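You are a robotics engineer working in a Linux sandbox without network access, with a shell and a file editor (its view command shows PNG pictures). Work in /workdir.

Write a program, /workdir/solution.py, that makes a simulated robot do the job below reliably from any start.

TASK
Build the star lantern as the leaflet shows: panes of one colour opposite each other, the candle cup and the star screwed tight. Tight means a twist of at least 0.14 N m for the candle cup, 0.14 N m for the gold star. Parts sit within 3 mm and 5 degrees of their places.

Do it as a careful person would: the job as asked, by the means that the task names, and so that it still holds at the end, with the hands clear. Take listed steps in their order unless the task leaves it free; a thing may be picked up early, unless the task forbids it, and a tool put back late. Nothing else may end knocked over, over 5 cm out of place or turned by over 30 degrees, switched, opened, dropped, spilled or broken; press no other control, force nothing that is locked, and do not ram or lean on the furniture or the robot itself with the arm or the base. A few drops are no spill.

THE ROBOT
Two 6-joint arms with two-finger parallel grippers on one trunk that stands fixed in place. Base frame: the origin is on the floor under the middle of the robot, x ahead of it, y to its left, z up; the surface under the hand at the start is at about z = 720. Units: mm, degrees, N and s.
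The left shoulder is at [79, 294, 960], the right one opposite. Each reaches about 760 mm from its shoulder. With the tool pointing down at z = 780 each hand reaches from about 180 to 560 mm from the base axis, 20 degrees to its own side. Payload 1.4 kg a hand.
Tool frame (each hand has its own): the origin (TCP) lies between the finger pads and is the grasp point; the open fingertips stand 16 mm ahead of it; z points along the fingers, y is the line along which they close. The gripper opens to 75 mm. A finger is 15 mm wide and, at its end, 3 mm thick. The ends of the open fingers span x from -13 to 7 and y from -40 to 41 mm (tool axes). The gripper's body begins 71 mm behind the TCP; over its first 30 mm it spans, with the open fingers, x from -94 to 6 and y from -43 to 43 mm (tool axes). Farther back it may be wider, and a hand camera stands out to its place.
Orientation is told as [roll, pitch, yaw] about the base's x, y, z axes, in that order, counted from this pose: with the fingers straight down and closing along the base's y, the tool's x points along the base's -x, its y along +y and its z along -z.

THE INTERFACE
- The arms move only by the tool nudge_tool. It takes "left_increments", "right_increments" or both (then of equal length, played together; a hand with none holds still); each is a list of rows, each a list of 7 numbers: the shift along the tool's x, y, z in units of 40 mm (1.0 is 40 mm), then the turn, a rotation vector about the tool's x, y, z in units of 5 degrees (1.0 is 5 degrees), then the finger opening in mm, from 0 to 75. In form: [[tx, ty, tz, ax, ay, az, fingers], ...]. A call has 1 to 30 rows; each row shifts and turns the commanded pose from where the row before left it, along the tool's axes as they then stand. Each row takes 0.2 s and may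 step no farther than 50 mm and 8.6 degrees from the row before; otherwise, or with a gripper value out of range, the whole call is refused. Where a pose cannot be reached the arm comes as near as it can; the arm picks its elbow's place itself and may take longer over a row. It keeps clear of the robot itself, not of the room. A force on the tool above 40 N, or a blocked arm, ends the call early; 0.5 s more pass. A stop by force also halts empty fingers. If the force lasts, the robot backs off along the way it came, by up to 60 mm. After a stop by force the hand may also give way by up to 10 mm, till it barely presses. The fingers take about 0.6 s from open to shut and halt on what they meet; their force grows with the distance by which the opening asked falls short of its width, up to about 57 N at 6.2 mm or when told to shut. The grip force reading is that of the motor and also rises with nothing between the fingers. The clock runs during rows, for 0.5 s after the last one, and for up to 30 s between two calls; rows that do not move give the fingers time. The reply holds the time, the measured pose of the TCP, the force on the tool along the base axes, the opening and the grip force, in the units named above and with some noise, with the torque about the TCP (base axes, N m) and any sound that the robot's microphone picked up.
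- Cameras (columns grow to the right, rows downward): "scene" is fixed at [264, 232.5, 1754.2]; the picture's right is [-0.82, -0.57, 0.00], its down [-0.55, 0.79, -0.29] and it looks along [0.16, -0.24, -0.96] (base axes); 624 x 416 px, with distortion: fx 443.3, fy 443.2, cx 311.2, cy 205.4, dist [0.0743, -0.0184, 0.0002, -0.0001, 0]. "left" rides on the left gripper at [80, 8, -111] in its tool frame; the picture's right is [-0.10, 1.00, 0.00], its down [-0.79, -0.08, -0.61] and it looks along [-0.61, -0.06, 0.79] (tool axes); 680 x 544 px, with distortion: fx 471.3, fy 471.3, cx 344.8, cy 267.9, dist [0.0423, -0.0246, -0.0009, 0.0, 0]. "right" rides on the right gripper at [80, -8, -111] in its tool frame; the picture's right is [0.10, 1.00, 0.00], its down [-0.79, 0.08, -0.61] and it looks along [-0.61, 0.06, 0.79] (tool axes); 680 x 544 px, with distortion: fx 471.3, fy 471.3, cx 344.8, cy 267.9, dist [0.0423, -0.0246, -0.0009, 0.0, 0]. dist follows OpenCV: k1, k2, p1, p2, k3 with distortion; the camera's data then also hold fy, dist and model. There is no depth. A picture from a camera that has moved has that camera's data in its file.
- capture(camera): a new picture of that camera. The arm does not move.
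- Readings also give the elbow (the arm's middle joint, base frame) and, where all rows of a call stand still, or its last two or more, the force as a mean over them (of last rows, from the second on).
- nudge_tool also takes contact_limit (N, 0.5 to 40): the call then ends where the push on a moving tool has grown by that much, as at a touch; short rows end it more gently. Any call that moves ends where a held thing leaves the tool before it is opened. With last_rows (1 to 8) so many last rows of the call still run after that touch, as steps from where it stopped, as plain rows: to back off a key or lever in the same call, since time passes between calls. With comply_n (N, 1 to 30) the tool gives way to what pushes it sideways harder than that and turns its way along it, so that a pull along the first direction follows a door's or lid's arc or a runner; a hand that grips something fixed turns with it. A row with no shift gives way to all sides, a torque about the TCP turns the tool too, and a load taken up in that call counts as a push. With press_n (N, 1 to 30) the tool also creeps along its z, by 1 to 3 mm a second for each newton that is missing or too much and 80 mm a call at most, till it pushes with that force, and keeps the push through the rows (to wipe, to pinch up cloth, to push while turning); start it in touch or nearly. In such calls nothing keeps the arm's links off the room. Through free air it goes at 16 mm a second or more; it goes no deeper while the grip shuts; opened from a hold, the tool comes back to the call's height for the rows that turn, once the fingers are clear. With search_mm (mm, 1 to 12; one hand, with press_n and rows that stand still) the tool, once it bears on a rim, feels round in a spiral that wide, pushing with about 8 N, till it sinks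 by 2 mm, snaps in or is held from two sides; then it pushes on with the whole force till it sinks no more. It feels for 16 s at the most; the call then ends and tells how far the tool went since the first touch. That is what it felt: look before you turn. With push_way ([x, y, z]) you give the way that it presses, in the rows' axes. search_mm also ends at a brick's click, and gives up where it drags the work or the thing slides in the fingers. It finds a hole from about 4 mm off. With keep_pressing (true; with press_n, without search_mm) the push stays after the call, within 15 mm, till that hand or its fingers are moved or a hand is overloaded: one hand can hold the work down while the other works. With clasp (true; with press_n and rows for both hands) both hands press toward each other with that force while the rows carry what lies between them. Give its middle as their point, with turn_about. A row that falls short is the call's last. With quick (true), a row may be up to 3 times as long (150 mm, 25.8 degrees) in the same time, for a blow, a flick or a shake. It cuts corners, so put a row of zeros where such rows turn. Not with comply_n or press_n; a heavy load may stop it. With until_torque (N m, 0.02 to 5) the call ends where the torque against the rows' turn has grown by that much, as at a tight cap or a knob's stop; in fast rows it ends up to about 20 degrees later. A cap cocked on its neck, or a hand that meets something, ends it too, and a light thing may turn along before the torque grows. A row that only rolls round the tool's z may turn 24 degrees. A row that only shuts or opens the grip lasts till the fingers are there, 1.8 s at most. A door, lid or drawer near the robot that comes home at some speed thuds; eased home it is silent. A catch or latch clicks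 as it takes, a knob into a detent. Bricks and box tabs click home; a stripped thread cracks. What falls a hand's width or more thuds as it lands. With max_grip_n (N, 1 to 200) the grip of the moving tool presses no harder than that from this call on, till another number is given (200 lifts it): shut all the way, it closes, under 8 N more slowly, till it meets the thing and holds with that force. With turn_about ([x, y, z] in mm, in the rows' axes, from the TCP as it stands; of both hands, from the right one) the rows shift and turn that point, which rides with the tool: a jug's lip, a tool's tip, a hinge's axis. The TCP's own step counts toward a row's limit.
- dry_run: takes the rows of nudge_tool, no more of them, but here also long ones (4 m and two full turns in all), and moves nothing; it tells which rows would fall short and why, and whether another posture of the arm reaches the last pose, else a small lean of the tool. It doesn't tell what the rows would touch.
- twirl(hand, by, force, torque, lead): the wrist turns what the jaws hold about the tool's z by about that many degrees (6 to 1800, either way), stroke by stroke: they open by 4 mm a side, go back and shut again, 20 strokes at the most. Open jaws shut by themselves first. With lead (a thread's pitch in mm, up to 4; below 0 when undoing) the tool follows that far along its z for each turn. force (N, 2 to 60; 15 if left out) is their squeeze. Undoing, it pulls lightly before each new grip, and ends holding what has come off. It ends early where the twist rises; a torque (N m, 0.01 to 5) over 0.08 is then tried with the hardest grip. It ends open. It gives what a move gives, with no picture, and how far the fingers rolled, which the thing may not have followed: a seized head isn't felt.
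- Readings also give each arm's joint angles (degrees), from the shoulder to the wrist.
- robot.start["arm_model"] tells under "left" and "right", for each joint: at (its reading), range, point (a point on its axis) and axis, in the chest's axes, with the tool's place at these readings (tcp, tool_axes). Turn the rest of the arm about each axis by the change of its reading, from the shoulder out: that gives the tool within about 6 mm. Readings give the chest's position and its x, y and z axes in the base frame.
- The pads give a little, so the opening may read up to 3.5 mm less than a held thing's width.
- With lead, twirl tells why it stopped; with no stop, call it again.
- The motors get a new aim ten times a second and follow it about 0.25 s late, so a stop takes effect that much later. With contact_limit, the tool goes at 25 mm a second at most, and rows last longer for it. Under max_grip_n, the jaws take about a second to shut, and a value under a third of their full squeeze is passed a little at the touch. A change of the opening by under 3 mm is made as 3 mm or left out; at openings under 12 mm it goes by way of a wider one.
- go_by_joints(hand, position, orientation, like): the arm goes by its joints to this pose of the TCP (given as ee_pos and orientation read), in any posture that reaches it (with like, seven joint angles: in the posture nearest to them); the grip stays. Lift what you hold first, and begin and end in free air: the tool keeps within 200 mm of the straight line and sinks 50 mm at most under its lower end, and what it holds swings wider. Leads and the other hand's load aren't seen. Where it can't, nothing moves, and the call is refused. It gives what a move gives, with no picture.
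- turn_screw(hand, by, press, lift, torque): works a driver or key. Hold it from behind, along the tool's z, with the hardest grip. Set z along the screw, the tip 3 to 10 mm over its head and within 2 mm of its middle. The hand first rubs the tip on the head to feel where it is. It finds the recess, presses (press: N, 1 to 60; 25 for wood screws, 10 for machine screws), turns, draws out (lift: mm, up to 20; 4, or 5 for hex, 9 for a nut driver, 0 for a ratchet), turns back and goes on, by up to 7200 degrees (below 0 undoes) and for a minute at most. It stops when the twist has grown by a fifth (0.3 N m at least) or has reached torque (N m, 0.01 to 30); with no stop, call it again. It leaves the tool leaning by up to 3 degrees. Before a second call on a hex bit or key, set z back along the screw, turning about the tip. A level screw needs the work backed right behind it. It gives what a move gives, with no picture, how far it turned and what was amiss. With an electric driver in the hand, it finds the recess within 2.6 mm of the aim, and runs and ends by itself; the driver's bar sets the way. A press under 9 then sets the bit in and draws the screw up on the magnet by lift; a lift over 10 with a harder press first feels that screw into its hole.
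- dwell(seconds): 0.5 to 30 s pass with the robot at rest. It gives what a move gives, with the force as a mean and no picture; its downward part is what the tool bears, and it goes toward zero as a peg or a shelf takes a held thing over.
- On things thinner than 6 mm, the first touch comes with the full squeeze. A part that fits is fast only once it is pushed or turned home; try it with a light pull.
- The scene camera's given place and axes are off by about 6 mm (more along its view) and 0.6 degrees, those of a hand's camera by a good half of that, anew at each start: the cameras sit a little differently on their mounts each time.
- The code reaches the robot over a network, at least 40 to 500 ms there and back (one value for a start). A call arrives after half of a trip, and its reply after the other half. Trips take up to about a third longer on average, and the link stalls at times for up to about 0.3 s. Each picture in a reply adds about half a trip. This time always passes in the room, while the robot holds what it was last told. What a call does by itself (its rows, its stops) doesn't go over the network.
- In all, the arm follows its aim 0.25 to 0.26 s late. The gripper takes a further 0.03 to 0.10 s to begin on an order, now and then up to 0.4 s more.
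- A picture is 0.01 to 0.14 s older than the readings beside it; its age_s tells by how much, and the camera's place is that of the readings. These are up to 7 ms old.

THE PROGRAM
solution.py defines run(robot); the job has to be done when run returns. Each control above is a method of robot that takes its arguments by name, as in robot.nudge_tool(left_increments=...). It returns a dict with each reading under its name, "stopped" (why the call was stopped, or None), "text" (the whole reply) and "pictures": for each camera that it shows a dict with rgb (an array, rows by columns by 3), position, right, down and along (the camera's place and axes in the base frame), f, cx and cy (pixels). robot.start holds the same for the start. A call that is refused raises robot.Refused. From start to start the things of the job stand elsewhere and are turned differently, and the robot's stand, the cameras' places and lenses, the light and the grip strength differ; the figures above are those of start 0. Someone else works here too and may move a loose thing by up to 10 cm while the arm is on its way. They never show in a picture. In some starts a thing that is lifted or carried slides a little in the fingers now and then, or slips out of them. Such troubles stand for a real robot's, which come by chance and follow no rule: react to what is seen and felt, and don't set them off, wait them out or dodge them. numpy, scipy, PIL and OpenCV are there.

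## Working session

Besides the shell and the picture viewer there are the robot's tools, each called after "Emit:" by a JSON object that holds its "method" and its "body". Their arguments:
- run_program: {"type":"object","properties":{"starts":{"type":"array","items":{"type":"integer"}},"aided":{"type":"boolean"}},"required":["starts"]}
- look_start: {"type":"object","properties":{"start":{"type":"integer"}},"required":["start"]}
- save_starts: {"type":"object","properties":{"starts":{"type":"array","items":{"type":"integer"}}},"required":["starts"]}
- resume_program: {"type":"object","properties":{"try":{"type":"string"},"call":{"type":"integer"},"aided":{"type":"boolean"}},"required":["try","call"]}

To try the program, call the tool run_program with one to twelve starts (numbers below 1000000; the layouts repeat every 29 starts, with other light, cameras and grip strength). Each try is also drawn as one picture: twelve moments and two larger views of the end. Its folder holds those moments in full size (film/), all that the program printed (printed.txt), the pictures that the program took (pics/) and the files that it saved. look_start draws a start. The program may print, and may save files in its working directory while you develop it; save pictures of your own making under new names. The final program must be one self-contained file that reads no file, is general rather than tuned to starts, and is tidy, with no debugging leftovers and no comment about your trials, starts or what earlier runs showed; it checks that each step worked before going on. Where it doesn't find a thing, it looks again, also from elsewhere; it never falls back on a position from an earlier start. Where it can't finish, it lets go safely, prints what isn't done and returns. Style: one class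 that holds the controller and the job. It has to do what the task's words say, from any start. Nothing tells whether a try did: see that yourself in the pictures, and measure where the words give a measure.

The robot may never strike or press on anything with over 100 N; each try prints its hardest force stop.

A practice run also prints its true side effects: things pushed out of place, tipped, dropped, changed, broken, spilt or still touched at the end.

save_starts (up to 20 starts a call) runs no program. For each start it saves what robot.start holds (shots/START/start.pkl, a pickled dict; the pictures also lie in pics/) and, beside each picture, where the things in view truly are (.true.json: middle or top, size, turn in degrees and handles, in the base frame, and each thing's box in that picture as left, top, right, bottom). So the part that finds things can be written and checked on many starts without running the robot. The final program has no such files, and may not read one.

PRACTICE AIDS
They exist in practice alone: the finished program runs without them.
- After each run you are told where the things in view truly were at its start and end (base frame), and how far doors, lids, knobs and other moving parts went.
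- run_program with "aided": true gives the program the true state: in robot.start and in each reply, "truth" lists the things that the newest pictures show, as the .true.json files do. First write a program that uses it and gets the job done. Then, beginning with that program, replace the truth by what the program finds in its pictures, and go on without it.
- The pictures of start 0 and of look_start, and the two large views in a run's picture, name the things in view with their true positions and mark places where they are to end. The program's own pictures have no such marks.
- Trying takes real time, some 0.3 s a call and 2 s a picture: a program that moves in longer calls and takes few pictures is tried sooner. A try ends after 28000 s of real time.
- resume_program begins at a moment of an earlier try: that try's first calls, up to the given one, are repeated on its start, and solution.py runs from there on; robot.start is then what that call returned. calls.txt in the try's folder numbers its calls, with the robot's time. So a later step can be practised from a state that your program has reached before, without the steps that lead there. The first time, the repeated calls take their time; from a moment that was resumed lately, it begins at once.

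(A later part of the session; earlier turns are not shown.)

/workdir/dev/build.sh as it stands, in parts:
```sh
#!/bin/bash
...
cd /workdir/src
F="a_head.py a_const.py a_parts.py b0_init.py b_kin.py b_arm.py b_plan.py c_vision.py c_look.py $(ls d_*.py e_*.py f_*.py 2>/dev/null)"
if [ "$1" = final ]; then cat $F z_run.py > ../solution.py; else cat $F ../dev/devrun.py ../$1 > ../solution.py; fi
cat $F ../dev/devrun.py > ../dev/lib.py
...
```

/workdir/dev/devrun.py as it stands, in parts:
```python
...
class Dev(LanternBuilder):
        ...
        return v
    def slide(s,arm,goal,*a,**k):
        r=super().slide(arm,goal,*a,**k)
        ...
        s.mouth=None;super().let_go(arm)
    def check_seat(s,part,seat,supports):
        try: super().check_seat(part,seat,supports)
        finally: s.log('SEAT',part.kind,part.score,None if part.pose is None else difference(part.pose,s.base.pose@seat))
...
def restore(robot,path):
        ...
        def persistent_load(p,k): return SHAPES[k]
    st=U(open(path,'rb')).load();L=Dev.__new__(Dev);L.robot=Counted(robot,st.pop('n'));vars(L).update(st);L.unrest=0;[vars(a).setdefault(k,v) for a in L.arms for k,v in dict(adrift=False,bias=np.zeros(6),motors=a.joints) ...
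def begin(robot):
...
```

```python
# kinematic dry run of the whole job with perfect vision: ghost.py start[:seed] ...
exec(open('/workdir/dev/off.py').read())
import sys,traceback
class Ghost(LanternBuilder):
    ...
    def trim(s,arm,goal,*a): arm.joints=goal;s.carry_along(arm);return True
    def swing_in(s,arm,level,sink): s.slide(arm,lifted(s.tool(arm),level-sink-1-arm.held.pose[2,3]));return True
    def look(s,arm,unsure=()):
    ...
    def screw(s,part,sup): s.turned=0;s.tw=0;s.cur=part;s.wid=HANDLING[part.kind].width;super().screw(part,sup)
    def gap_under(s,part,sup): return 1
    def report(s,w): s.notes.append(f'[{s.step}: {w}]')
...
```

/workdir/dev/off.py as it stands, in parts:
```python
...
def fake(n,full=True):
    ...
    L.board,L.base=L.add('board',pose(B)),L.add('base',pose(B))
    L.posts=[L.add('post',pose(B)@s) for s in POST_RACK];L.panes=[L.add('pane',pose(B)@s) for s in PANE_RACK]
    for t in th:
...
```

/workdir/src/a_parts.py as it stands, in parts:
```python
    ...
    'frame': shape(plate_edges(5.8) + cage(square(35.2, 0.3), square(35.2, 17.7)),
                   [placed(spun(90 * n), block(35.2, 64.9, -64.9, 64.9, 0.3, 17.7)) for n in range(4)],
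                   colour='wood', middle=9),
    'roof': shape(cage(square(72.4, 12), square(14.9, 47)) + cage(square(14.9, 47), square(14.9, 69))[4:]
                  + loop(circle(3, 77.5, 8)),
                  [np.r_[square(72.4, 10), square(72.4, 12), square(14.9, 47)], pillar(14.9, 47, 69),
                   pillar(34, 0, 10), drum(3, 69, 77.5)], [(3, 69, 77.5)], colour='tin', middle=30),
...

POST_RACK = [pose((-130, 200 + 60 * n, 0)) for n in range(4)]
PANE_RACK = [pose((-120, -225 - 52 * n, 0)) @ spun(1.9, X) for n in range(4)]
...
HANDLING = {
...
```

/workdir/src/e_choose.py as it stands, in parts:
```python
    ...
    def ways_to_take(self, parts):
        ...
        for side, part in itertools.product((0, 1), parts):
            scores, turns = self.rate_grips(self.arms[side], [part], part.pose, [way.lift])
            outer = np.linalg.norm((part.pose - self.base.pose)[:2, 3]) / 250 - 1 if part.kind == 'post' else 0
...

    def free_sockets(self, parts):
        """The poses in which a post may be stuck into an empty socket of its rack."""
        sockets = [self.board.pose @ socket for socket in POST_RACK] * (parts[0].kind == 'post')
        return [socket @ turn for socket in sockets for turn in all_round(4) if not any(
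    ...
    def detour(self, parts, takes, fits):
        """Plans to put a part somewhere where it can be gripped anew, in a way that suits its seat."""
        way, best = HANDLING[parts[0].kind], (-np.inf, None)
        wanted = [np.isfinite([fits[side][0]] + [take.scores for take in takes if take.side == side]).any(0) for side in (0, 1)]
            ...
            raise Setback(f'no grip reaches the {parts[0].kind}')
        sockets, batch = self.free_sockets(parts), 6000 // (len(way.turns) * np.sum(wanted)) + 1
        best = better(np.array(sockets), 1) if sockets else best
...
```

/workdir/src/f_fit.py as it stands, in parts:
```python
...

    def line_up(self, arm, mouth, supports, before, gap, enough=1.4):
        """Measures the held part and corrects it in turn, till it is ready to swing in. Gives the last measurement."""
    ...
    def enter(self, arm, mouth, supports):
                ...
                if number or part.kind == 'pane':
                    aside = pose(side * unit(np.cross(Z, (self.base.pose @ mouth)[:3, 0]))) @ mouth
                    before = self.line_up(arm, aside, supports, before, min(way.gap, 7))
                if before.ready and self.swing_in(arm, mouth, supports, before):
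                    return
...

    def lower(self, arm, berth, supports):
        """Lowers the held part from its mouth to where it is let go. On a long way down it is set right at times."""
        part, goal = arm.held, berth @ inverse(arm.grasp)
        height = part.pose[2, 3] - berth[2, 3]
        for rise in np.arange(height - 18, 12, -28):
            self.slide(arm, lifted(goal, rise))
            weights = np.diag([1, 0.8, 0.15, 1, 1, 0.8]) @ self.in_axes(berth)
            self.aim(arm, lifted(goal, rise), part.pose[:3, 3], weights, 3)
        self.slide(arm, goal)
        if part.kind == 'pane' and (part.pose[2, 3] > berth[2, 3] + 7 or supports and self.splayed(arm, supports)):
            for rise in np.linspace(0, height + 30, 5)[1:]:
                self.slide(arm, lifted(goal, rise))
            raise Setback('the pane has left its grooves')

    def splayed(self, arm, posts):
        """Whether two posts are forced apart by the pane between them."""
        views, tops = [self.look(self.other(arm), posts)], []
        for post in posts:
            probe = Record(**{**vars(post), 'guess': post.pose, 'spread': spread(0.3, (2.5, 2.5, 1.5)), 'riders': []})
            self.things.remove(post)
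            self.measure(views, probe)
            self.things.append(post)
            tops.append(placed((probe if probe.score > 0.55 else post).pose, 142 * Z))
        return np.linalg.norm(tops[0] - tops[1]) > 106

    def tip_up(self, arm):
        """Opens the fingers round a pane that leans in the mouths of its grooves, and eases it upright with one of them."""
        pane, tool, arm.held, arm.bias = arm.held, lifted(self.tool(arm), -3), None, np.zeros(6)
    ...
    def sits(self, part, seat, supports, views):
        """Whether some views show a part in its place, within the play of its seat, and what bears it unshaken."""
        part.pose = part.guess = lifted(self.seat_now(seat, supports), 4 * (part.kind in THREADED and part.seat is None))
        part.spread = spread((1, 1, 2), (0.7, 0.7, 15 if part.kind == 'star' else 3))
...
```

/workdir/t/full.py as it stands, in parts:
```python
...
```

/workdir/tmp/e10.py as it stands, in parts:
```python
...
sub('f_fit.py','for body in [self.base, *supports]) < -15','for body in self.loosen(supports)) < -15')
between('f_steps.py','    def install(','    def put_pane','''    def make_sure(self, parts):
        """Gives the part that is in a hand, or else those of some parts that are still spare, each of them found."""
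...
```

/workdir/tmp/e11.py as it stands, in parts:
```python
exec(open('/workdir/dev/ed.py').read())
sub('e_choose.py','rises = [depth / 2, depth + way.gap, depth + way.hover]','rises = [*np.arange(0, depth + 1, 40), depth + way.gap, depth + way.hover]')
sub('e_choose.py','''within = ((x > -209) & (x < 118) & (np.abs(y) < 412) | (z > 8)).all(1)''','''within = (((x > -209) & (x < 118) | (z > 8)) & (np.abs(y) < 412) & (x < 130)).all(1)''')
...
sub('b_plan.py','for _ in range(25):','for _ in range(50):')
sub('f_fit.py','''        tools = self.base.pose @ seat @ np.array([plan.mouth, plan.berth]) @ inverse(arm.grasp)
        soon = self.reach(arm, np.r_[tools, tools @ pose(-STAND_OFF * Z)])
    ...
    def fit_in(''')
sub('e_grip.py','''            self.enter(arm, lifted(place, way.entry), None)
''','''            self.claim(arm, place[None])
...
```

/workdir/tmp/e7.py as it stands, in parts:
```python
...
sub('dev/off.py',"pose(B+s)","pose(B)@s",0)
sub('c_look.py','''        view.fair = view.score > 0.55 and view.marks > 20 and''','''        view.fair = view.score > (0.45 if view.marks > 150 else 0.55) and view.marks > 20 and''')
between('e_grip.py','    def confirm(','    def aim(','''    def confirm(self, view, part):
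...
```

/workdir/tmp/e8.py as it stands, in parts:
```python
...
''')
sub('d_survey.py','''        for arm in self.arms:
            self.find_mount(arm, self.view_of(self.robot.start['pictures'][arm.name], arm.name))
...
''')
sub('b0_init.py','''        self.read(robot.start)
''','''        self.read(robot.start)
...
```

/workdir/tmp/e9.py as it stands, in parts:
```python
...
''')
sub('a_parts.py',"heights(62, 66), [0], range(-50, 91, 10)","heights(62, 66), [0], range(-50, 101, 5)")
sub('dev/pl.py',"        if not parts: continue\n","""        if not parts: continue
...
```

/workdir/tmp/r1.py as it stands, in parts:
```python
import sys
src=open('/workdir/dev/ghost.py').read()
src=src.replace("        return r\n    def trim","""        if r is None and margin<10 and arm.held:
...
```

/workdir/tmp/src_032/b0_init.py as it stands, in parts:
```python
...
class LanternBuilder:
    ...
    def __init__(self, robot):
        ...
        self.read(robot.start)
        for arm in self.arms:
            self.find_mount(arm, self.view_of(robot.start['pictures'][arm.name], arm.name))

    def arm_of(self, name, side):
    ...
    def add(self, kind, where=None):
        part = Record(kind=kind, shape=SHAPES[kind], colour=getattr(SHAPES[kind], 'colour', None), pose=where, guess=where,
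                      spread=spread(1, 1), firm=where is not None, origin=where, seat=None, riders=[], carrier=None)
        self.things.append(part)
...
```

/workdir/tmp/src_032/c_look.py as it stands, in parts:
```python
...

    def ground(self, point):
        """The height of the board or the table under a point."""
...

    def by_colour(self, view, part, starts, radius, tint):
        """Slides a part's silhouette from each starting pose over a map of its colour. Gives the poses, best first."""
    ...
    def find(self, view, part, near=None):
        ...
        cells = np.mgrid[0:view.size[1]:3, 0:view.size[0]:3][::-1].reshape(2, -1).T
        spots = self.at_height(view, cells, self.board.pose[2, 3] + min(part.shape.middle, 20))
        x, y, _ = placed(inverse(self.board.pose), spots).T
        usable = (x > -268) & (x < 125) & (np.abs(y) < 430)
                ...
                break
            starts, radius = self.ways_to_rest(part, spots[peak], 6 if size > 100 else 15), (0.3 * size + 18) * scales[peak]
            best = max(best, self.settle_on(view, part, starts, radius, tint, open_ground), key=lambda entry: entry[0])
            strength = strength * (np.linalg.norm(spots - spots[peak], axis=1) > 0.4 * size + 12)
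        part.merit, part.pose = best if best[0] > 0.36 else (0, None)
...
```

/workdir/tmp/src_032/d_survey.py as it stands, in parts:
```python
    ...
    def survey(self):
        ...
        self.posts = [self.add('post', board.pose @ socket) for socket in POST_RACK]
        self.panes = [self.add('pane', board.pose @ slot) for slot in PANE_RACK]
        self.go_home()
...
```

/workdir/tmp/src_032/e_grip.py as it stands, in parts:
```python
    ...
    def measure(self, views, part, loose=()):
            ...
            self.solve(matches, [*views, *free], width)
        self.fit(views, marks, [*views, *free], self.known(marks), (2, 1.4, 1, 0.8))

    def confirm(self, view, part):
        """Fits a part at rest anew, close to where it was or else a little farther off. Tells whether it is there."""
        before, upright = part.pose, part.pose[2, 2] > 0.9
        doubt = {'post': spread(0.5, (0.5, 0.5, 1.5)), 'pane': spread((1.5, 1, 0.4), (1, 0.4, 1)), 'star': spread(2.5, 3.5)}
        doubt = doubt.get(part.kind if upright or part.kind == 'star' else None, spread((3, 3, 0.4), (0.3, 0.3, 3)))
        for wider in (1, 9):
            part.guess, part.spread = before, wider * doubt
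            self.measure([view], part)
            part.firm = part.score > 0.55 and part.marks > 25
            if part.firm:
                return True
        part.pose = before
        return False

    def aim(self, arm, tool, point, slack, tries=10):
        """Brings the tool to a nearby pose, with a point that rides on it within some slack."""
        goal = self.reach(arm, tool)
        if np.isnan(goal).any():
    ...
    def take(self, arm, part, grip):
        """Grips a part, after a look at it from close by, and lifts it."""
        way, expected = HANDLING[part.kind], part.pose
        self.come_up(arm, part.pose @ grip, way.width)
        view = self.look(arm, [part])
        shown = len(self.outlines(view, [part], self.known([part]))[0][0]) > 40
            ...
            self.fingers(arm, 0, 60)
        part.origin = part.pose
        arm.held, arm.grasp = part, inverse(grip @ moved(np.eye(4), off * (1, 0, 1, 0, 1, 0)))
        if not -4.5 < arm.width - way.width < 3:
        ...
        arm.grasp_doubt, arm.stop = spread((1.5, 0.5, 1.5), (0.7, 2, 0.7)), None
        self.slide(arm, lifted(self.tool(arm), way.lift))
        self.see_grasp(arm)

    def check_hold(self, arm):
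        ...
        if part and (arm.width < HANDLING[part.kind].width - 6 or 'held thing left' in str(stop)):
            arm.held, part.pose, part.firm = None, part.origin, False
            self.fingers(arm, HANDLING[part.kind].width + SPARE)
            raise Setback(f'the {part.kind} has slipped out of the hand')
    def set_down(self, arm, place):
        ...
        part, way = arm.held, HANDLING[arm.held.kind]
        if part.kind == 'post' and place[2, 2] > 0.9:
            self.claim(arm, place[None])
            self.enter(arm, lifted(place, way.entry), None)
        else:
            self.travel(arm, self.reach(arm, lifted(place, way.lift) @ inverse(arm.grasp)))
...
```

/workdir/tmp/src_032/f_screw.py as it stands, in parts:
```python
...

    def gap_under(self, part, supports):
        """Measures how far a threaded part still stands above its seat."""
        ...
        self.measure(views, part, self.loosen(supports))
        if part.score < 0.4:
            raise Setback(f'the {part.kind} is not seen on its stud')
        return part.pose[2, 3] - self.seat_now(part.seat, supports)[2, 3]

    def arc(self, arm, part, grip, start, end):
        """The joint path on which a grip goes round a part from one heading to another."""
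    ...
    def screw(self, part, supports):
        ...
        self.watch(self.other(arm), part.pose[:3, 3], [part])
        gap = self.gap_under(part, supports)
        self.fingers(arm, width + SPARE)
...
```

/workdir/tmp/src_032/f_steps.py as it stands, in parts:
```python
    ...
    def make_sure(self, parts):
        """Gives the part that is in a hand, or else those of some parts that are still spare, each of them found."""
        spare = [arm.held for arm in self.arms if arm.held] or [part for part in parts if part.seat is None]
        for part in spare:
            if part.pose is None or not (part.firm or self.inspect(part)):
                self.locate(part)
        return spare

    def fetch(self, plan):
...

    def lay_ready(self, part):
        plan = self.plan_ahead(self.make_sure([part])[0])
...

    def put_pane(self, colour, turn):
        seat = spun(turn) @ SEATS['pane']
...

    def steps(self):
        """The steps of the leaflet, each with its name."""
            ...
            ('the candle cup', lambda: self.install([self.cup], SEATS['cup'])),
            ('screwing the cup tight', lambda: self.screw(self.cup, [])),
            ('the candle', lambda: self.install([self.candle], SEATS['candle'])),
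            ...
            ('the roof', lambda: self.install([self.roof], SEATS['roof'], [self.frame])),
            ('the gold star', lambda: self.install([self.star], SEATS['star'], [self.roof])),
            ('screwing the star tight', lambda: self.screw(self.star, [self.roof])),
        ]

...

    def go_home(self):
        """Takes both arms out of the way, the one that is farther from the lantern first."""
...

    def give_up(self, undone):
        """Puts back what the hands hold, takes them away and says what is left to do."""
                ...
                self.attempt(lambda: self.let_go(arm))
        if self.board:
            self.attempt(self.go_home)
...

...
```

```bash
cd /workdir; python - <<'E'
exec(open('/workdir/dev/ed.py').read())
between('f_fit.py','''    def lower(self, arm, berth, supports):''','''    def tip_up(self''','''    def lower(self, arm, berth, supports):
        """Lowers the held part from its mouth to where it is let go. On a long way down it is set right at times."""
        part, goal = arm.held, berth @ inverse(arm.grasp)
        height, weights = part.pose[2, 3] - berth[2, 3], np.diag([1, 0.8, 0.15, 1, 1, 0.8]) @ self.in_axes(berth)
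        for rise in [*np.arange(height - 18, 12, -28), 0]:
            self.slide(arm, lifted(goal, rise))
            left = part.pose[2, 3] - berth[2, 3]
            if rise == 0 or left > rise + 9:
                break
            self.aim(arm, lifted(goal, rise), part.pose[:3, 3], weights, 3)
        if part.kind == 'pane' and (left > 9 or self.splayed(arm, supports)):
            for rise in np.linspace(left, height + 30, 5)[1:]:
                self.slide(arm, lifted(goal, rise))
            raise Setback('the pane has left its grooves')

    def splayed(self, arm, posts):
        """Whether two posts are forced apart by the pane between them."""
        views, tops = [self.look(self.other(arm), posts)], []
        for post in posts:
            upright = post.guess = post.pose
            post.spread = spread(0.3, (2.5, 2.5, 1.5))
            self.measure(views, post)
            tops.append(placed(post.pose if post.score > 0.55 else upright, 142 * Z))
            post.pose = upright
        return np.linalg.norm(tops[0] - tops[1]) > 106

''')
sub('f_fit.py','''                    aside = pose(side * unit(np.cross(Z, (self.base.pose @ mouth)[:3, 0]))) @ mouth
                    before = self.line_up(arm, aside, supports, before, min(way.gap, 7))
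''','''                    before = self.line_up(arm, mouth @ pose(side * Y), supports, before, min(way.gap, 7))
''')
sub('e_grip.py','''        self.fit(views, marks, [*views, *free], self.known(marks), (2, 1.4, 1, 0.8))
''','''        self.fit(views, marks, [*views, *free], self.known(marks), (2, 1.4, 1, 0.8))
        if part.kind == 'post' and part.score > 0.6:
            self.face_grooves(views, part)

    def face_grooves(self, views, post):
        """Turns a post's model about its axis, so that its grooves lie where the views show dark lines."""
        grid, votes = np.array([[(-9.9, y, z) for z in range(22, 136, 6)] for y in (-7, -5, -1.2, 0, 1.2, 5, 7)]), np.zeros(4)
        for view, turn in itertools.product(views, range(4)):
            face = post.pose @ spun(90 * turn)
            points = placed(face, grid)
            sight = points[3, 9] - view.pose[:3, 3]
            shown = self.visible(view, points.reshape(-1, 3), self.known()).reshape(7, -1).all(0)
            if shown.sum() > 4 and view.focal[0] * (sight @ face[:3, 0]) / (sight @ sight) > 0.7:
                pixels = self.project(view, points[:, shown]).astype(np.float32)
                light = np.log(cv2.remap(view.image, pixels, None, cv2.INTER_LINEAR).sum(2) + 20)
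                darkness = np.median(np.minimum(light[:2].mean(0), light[5:].mean(0)) - light[2:5].min(0))
                votes[turn] += np.clip(darkness - 0.25, -0.25, 0.5)
        post.pose = post.pose @ spun(90 * (votes + np.roll(votes, 1) + (0.15, 0, 0, 0)).argmax())
''')
between('e_grip.py','''        for wider in (1, 9):''','''        part.pose = before''','''        for part.spread, least in ((doubt, 0.55), (9 * doubt, 0.55), (spread(5, 8), 0.64)):
            part.guess = before
            self.measure([view], part)
            part.firm = part.score > least and part.marks > 25
            if part.firm:
                return True
''')
sub('e_grip.py','''        way, expected = HANDLING[part.kind], part.pose
        self.come_up(''','''        way, expected = HANDLING[part.kind], part.pose
        self.park(self.other(arm))
        self.come_up(''')
sub('e_grip.py','''        part.origin = part.pose
        arm.held, arm.grasp''','''        part.taken_at, part.origin = part.pose, part.origin if self.on_lantern(part) else part.pose
        arm.held, arm.grasp''')
sub('e_grip.py','''        self.slide(arm, lifted(self.tool(arm), way.lift))
        self.see_grasp(arm)
''','''        self.slide(arm, lifted(self.tool(arm), self.lift_for(part)))
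        self.see_grasp(arm)

    def on_lantern(self, part):
        return np.abs(placed(inverse(self.base.pose), placed(part.pose, part.shape.middle * Z))[:2]).max() < 65

    def lift_for(self, part):
        """How far a part has to rise to come clear. A pane between the posts has to rise above them."""
        between = part.kind == 'pane' and self.on_lantern(part)
        return max(HANDLING[part.kind].lift, between * (self.base.pose[2, 3] + 166 - part.pose[2, 3]))
''')
sub('e_grip.py','''part.origin, False
            self.fingers(arm, HANDLING''','''part.taken_at, False
            self.fingers(arm, HANDLING''')
sub('e_choose.py',"self.rate_grips(self.arms[side], [part], part.pose, [way.lift])","self.rate_grips(self.arms[side], [part], part.pose, [self.lift_for(part)])")
sub('e_grip.py','''        if part.kind == 'post' and place[2, 2] > 0.9:
            self.claim(arm, place[None])
            self.enter(arm, lifted(place, way.entry), None)
''','''        if part.kind in RACK_DEPTHS and place[2, 2] > 0.9:
            self.claim(arm, place[None])
            self.enter(arm, place @ pose(RACK_DEPTHS[part.kind] * Z), None)
''')
sub('a_parts.py','''for n in range(4)]


def handling''','''for n in range(4)]
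RACK_DEPTHS = {'post': 14, 'pane': 20}


def handling''')
sub('b0_init.py',"origin=where, seat=None","origin=where, taken_at=where, seat=None")
# ground levels
between('c_look.py','''    def ground(self, point):''','''    def by_colour''','''    def levels(self, point):
        """The heights of the surfaces at or just beside a point: table, board, racks, base and a frame that lies about."""
        x, y, _ = placed(inverse(self.board.pose), point)
        levels = [] if -200 < x < 110 and abs(y) < 405 else [self.board.pose[2, 3] - 9]
        for body in self.resting_things():
            if body.kind in ('board', 'base', 'frame') and body.seat is None:
                low, high, local = body.shape.boxes.min(1), body.shape.boxes.max(1), placed(inverse(body.pose), point)
                under = ((low - 10 < local) & (local < high + 10) & (high - low > 25))[:, :2].all(1)
                levels += list(body.pose[2, 3] + high[under, 2])
        return levels

    @staticmethod
    def ways_to_rest(part, point, step, safe=False):
        """The poses in which a part may stand or lie with its middle over a point; if safe, without rolling away."""
        way = HANDLING[part.kind]
        return [pose(point + height * Z) @ spun(yaw) @ spun(tip, X) @ spun(roll) @ pose(-part.shape.middle * Z)
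                for tip, roll, height in way.stances + ([] if safe else way.falls)
                for yaw in range(0, 360 if tip % 180 else 360 // len(way.turns), step)]

''')
sub('c_look.py','''            starts, radius = self.ways_to_rest(part, spots[peak], 6 if size > 100 else 15), (0.3 * size + 18) * scales[peak]
            best = max(best, self.settle_on(view, part, starts, radius, tint, open_ground), key=lambda entry: entry[0])
''','''            for level in self.levels(spots[peak]):
                point = self.at_height(view, cells[peak], level + height)[0] - height * Z
                starts, radius = self.ways_to_rest(part, point, 6 if size > 100 else 15), (0.3 * size + 18) * scales[peak]
                best = max(best, self.settle_on(view, part, starts, radius, tint, open_ground), key=lambda entry: entry[0])
                part.pose = None
''')
sub('c_look.py',"        spots = self.at_height(view, cells, self.board.pose[2, 3] + min(part.shape.middle, 20))\n","        height = min(part.shape.middle, 20)\n        spots = self.at_height(view, cells, self.board.pose[2, 3] + height)\n")
sub('f_steps.py','''        spare = [arm.held for arm in self.arms if arm.held] or [part for part in parts if part.seat is None]
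        for part in spare:
            if part.pose is None or not (part.firm or self.inspect(part)):
                self.locate(part)
        return spare
''','''        spare = [arm.held for arm in self.arms if arm.held] or [part for part in parts if part.seat is None]
        for part in spare:
            if part.pose is None or not (part.firm or self.inspect(part)):
                self.locate(part)
        return [part for part in spare if self.on_lantern(part)] or spare
''')
sub('f_steps.py','''    def lay_ready(self''','''    def screw_on(self, part, supports):
        if part.seat is None:
            self.install([part], SEATS[part.kind], supports)
        self.screw(part, supports)

    def lay_ready(self''')
sub('f_steps.py',"lambda: self.screw(self.cup, [])","lambda: self.screw_on(self.cup, [])")
sub('f_steps.py',"lambda: self.screw(self.star, [self.roof])","lambda: self.screw_on(self.star, [self.roof])")
between('f_steps.py','''    def go_home(self):''','''    def give_up''','''    def park(self, arm):
        if np.abs(arm.joints - arm.home).max() > 3:
            self.travel(arm, arm.home)

    def go_home(self):
        """Takes the empty hands out of the way, the one that is farther from the lantern first. A full one goes if it has to."""
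        arms = sorted(self.arms, key=lambda arm: -np.linalg.norm((self.tool(arm) - self.base.pose)[:2, 3]))
        for arm in arms:
            if not arm.held and not self.attempt(partial(self.park, arm)):
                self.park(self.other(arm))
                self.park(arm)

    def put_back(self):
        for arm in self.arms:
            if arm.held:
                self.set_down(arm, arm.held.origin)

    def persist(self, step):
        """Repeats a step after each setback, with choices that vary more and more. Tells whether it got done.

        After every second setback, a part that is in a hand is put back, to be gripped anew.
        """
        for number in range(10):
            self.unrest = 0.1 * number
            done = self.attempt(step)
            if self.board:
                self.attempt(self.go_home)
            if done:
                return True
            if number % 2:
                self.attempt(self.put_back)
        return False

''')
between('f_steps.py','''        for arm in self.arms:
            if arm.held:
                self.set_down(arm, part.origin)''','''    def put_pane''','''        self.put_back()

''')
between('f_steps.py','''        for arm in self.arms:
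            if arm.held and not self.attempt''','''        if self.board:
            self.attempt(self.go_home)
        self.report('Not''','''        self.attempt(self.put_back)
        for arm in self.arms:
            if arm.held:
                self.attempt(partial(self.rise, arm, arm.held.origin[2, 3]))
                self.attempt(partial(self.let_go, arm))
''')
sub('f_screw.py','''        if part.score < 0.4:
            raise Setback(f'the {part.kind} is not seen on its stud')
''','''        if part.score < 0.4:
            raise Setback(f'the {part.kind} is not seen on its stud')
''')
E
grep -n "ground(\|ways_to_rest\|origin" src/*.py | cut -c1-150
```

```text
src/a_head.py:3:Units are mm, degrees, N and s. Poses are 4x4 matrices. Every part has its origin at the middle of its foot.
src/a_parts.py:4:    """The board with its racks, holders and corner brackets. Its origin lies under the middle of the base."""
src/b0_init.py:30:                      spread=spread(1, 1), firm=where is not None, origin=where, taken_at=where, seat=None, riders=[], carrier=None)
src/b_kin.py:44:        origins = np.array([arm.foot, shoulder[:3, 3], elbow[:3, 3], pitch[:3, 3], centre[:3, 3], centre[:3, 3]])
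src/b_kin.py:45:        return np.c_[np.radians(np.cross(axes, point - origins)), axes].T
src/c_look.py:186:    def ways_to_rest(part, point, step, safe=False):
src/c_look.py:258:                starts, radius = self.ways_to_rest(part, point, 6 if size > 100 else 15), (0.3 * size + 18) * scales[peak]
src/c_vision.py:182:        origin, guess, found, marks = item.pose, item.guess, [], None
src/c_vision.py:207:        item.pose = origin
src/e_choose.py:92:        stances = np.array(self.ways_to_rest(parts[0], self.board.pose[:3, 3], 15, safe=True))
src/e_grip.py:94:        part.taken_at, part.origin = part.pose, part.origin if self.on_lantern(part) else part.pose
src/f_steps.py:98:                self.set_down(arm, arm.held.origin)
src/f_steps.py:121:                self.attempt(partial(self.rise, arm, arm.held.origin[2, 3]))
```

```bash
cd /workdir; python - <<'E'
exec(open('/workdir/dev/ed.py').read())
sub('b0_init.py',"origin=where, taken_at=where, seat=None, riders=[], carrier=None)","origin=where, seat=None, riders=[], carrier=None,\n                      gap=4 * (kind in THREADED))")
sub('e_grip.py',"        part.taken_at, part.origin = part.pose, part.origin if self.on_lantern(part) else part.pose\n","        part.origin = part.pose\n")
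sub('e_grip.py',"part.taken_at, False","part.origin, False")
between('a_parts.py','POST_RACK = ','\n\ndef handling','''# The racks: where a part stands in each socket, how deep that is, and the turns in which it fits.
RACKS = {'post': Record(sockets=[pose((-130, 200 + 60 * n, 0)) for n in range(4)], depth=14, turns=4),
         'pane': Record(sockets=[pose((-120, -225 - 52 * n, 0)) for n in range(4)], depth=20, turns=1)}
''')
sub('d_survey.py',"for socket in POST_RACK]","for socket in RACKS['post'].sockets]")
sub('d_survey.py',"board.pose @ slot) for slot in PANE_RACK]","board.pose @ socket @ spun(1.9, X)) for socket in RACKS['pane'].sockets]")
sub('e_grip.py',"part.kind in RACK_DEPTHS","part.kind in RACKS")
sub('e_grip.py',"place @ pose(RACK_DEPTHS[part.kind] * Z)","lifted(place, RACKS[part.kind].depth)")
between('e_choose.py','''    def free_sockets(self, parts):''','''        way, best = HANDLING''','''    def free_sockets(self, part):
        """The poses in which a part may be stuck into an empty socket of its rack."""
        rack = RACKS.get(part.kind, Record(sockets=[]))
        return [self.board.pose @ socket @ turn for socket in rack.sockets for turn in all_round(rack.turns) if not any(
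            np.linalg.norm((body.pose - self.board.pose @ socket)[:2, 3]) < 20 for body in self.resting_things())]

    def detour(self, parts, takes, fits):
        """Plans to put a part somewhere where it can be gripped anew, in a way that suits its seat."""
''')
sub('e_choose.py',"self.free_sockets(parts)","self.free_sockets(parts[0])")
between('f_steps.py','''    def put_back(self):''','''    def persist''','''    def put_back(self):
        """Puts a part that is in a hand down on the board or into its rack."""
        for arm in self.arms:
            if arm.held:
                take, = self.ways_to_take([arm.held])
                self.fetch(self.detour([arm.held], [take], [(take.scores, take.turns)] * 2))

''')
between('f_steps.py','''        self.attempt(self.put_back)
        for arm in self.arms:
            if arm.held:
                self.attempt(partial(self.rise''','''        if self.board:
            self.attempt(self.go_home)
        self.report('Not''','''        self.persist(self.put_back)
        for arm in self.arms:
            if arm.held and not self.attempt(partial(self.set_down, arm, arm.held.origin)) and arm.held:
                self.attempt(partial(self.let_go, arm))
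''')
sub('f_fit.py',"lifted(self.seat_now(seat, supports), 4 * (part.kind in THREADED and part.seat is None))","lifted(self.seat_now(seat, supports), part.gap)")
between('f_screw.py','''    def gap_under(self, part, supports):''','''    def arc(''','''    def gap_under(self, arm, part, supports):
        """Measures how far a threaded part still stands above its seat. If it is not seen there, it is looked for."""
        views, seat = [self.look(each, [part]) for each in self.arms], part.seat
        part.guess, part.spread = part.pose, spread((0.6, 0.6, 1), (0.5, 0.5, 25 if part.kind == 'star' else 0.1))
        self.measure(views, part, self.loosen(supports))
        if part.score < 0.4:
            self.base.riders, part.seat, part.carrier = [rider for rider in self.base.riders if rider is not part], None, None
            self.check_seat(arm, part, seat, supports)
            raise Setback(f'the {part.kind} is hard to see on its stud')
        part.gap = part.pose[2, 3] - self.seat_now(seat, supports)[2, 3]
        return part.gap

''')
sub('f_screw.py',"self.gap_under(part, supports)","self.gap_under(arm, part, supports)",0)
sub('f_steps.py','''    def steps(self):''','''    def last_look(self):
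        """Makes sure that roof and star have stayed in their places."""
        for arm in self.arms:
            self.roof.spread = self.star.spread = spread(2, 2)
            self.watch(arm, self.roof.pose[:3, 3] + 50 * Z, [self.roof, self.star], (270, 330))
        views = [self.look(arm, [self.roof, self.star]) for arm in self.arms]
        if not all(self.sits(part, part.seat, [self.frame], views) for part in (self.roof, self.star)):
            raise Setback('roof and star are not seen in their places')

    def steps(self):''')
sub('f_steps.py','''[self.roof])),
        ]''','''[self.roof])),
            ('the last look', self.last_look),
        ]''')
# dev
sub('dev/off.py',"for s in POST_RACK]","for s in RACKS['post'].sockets]")
sub('dev/off.py',"pose(B)@s) for s in PANE_RACK]","pose(B)@s@spun(1.9,X)) for s in RACKS['pane'].sockets]")
between('dev/devrun.py',"    def line_up(","    def slide(","""    def over_mouth(s,arm,mouth,gap):
        s.mouth=mouth;s.log('  line',gap,difference(arm.held.pose,mouth));return super().over_mouth(arm,mouth,gap)
    def swing(s,arm,*a):
        n=s.robot.n;super().swing(arm,*a);s.off(arm,s.mouth,f'SWUNG{s.robot.n-n}')
    def swing_in(s,arm,*a):
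        r=super().swing_in(arm,*a);s.off(arm,s.mouth,f'IN {r}');return r
    def splayed(s,arm,posts):
        r=super().splayed(arm,posts);s.log('SPLAY',r);return r
    def face_grooves(s,views,post):
        p=post.pose;super().face_grooves(views,post)
        if abs(difference(p,post.pose)).max()>1: s.log('GROOVES',difference(post.pose,p))
    def sits(s,part,seat,supports,views):
        r=super().sits(part,seat,supports,views);s.log('  sits',r,part.score,part.marks,[(round(float(b.score),2),b.marks) for b in supports]);return r
    def observe(s,arm,supports,*a):
        v=super().observe(arm,supports,*a)
        if getattr(s,'mouth',None) is not None: s.log('   obs',difference(arm.held.pose,s.mouth),'base',difference(s.base.pose,s.board.pose)[[0,1,5]],*[difference(b.pose,s.base.pose@b.seat)[3:] for b in supports or []])
        return v
""")
sub('dev/devrun.py',"""    def check_seat(s,part,seat,supports):
        try: super().check_seat(part,seat,supports)""","""    def check_seat(s,arm,part,seat,supports):
        try: super().check_seat(arm,part,seat,supports)""")
sub('dev/devrun.py',"vars(L).update(st);L.unrest=0;","vars(L).update(st);L.unrest=0;[vars(b).setdefault('gap',4*(b.kind in THREADED and b.seat is None)) for b in L.things];")
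sub('dev/ghost.py',"    def swing_in(s,arm,level,sink): s.slide(arm,lifted(s.tool(arm),level-sink-1-arm.held.pose[2,3]));return True","    def swing(s,arm,depth,*a): s.slide(arm,lifted(s.tool(arm),-depth))\n    def swing_in(s,arm,mouth,sup,b): s.swing(arm,arm.held.pose[2,3]-s.seat_now(mouth,sup)[2,3]+(3 if mouth[2,2]<0.999 else 5));return True")
sub('dev/ghost.py',"def gap_under(s,part,sup)","def gap_under(s,arm,part,sup)")
E
dev/build.sh t/full.py; (python dev/ghost.py 9:1 0:1 3:1 1:1 4:1 > tmp/g1.txt &  python dev/ghost.py 26:1 10:1 25:1 2:2 28:2 > tmp/g2.txt; wait); cat tmp/g1.txt tmp/g2.txt | cut -c1-600
```

```text
2307 ../solution.py
9:1 22s 233 l l l l l l r r r r l r r
0:1 23s 233 l l l l l l r r r r l r r
3:1 22s 231 l l l l l l l r l r l r r
1:1 35s 265 r r r r l l l l l r r r r l l r r
4:1 24s 256 r r r l l r r r r r r r l r r r
26:1 22s 254 r r r r r r r r r r r r l r r r
10:1 25s 262 r r r r r r r l l r r r r l r r r
25:1 26s 262 l l l l l r l l r r r r l l r r r
2:2 22s 232 r TOUCH 1 l arm/env -1.1 at 0/33 stroke/aim/slide TOUCH 1 l arm/env -1.1 at 32/33 screw/screw/slide l l l l l l r r r l r r
28:2 21s 254 r r r r r r r r r r r r l r r r
```

```bash
cd /workdir; cat > t/panes.py <<'E'
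def run(robot):
    L=begin(robot);L.limit=2100;L.job(-1,8,skip=(0,1,2,3))
    if all(p.seat is not None for p in L.posts):
        try:
            L.log('STEP putback')
            P=L.plan([p for p in L.panes if p.colour=='green'],L.base.pose@SEATS['pane']);L.fetch(P)
            L.travel(P.arm,L.reach(P.arm,pose((0,60,110))@L.tool(P.arm)))
        except Setback as e: L.say('prep',e)
        L.say('putback',L.persist(L.put_back))
        L.job(8,12)
E
dev/build.sh t/panes.py; cp -r src tmp/src_033
```

```text
2315 ../solution.py
```

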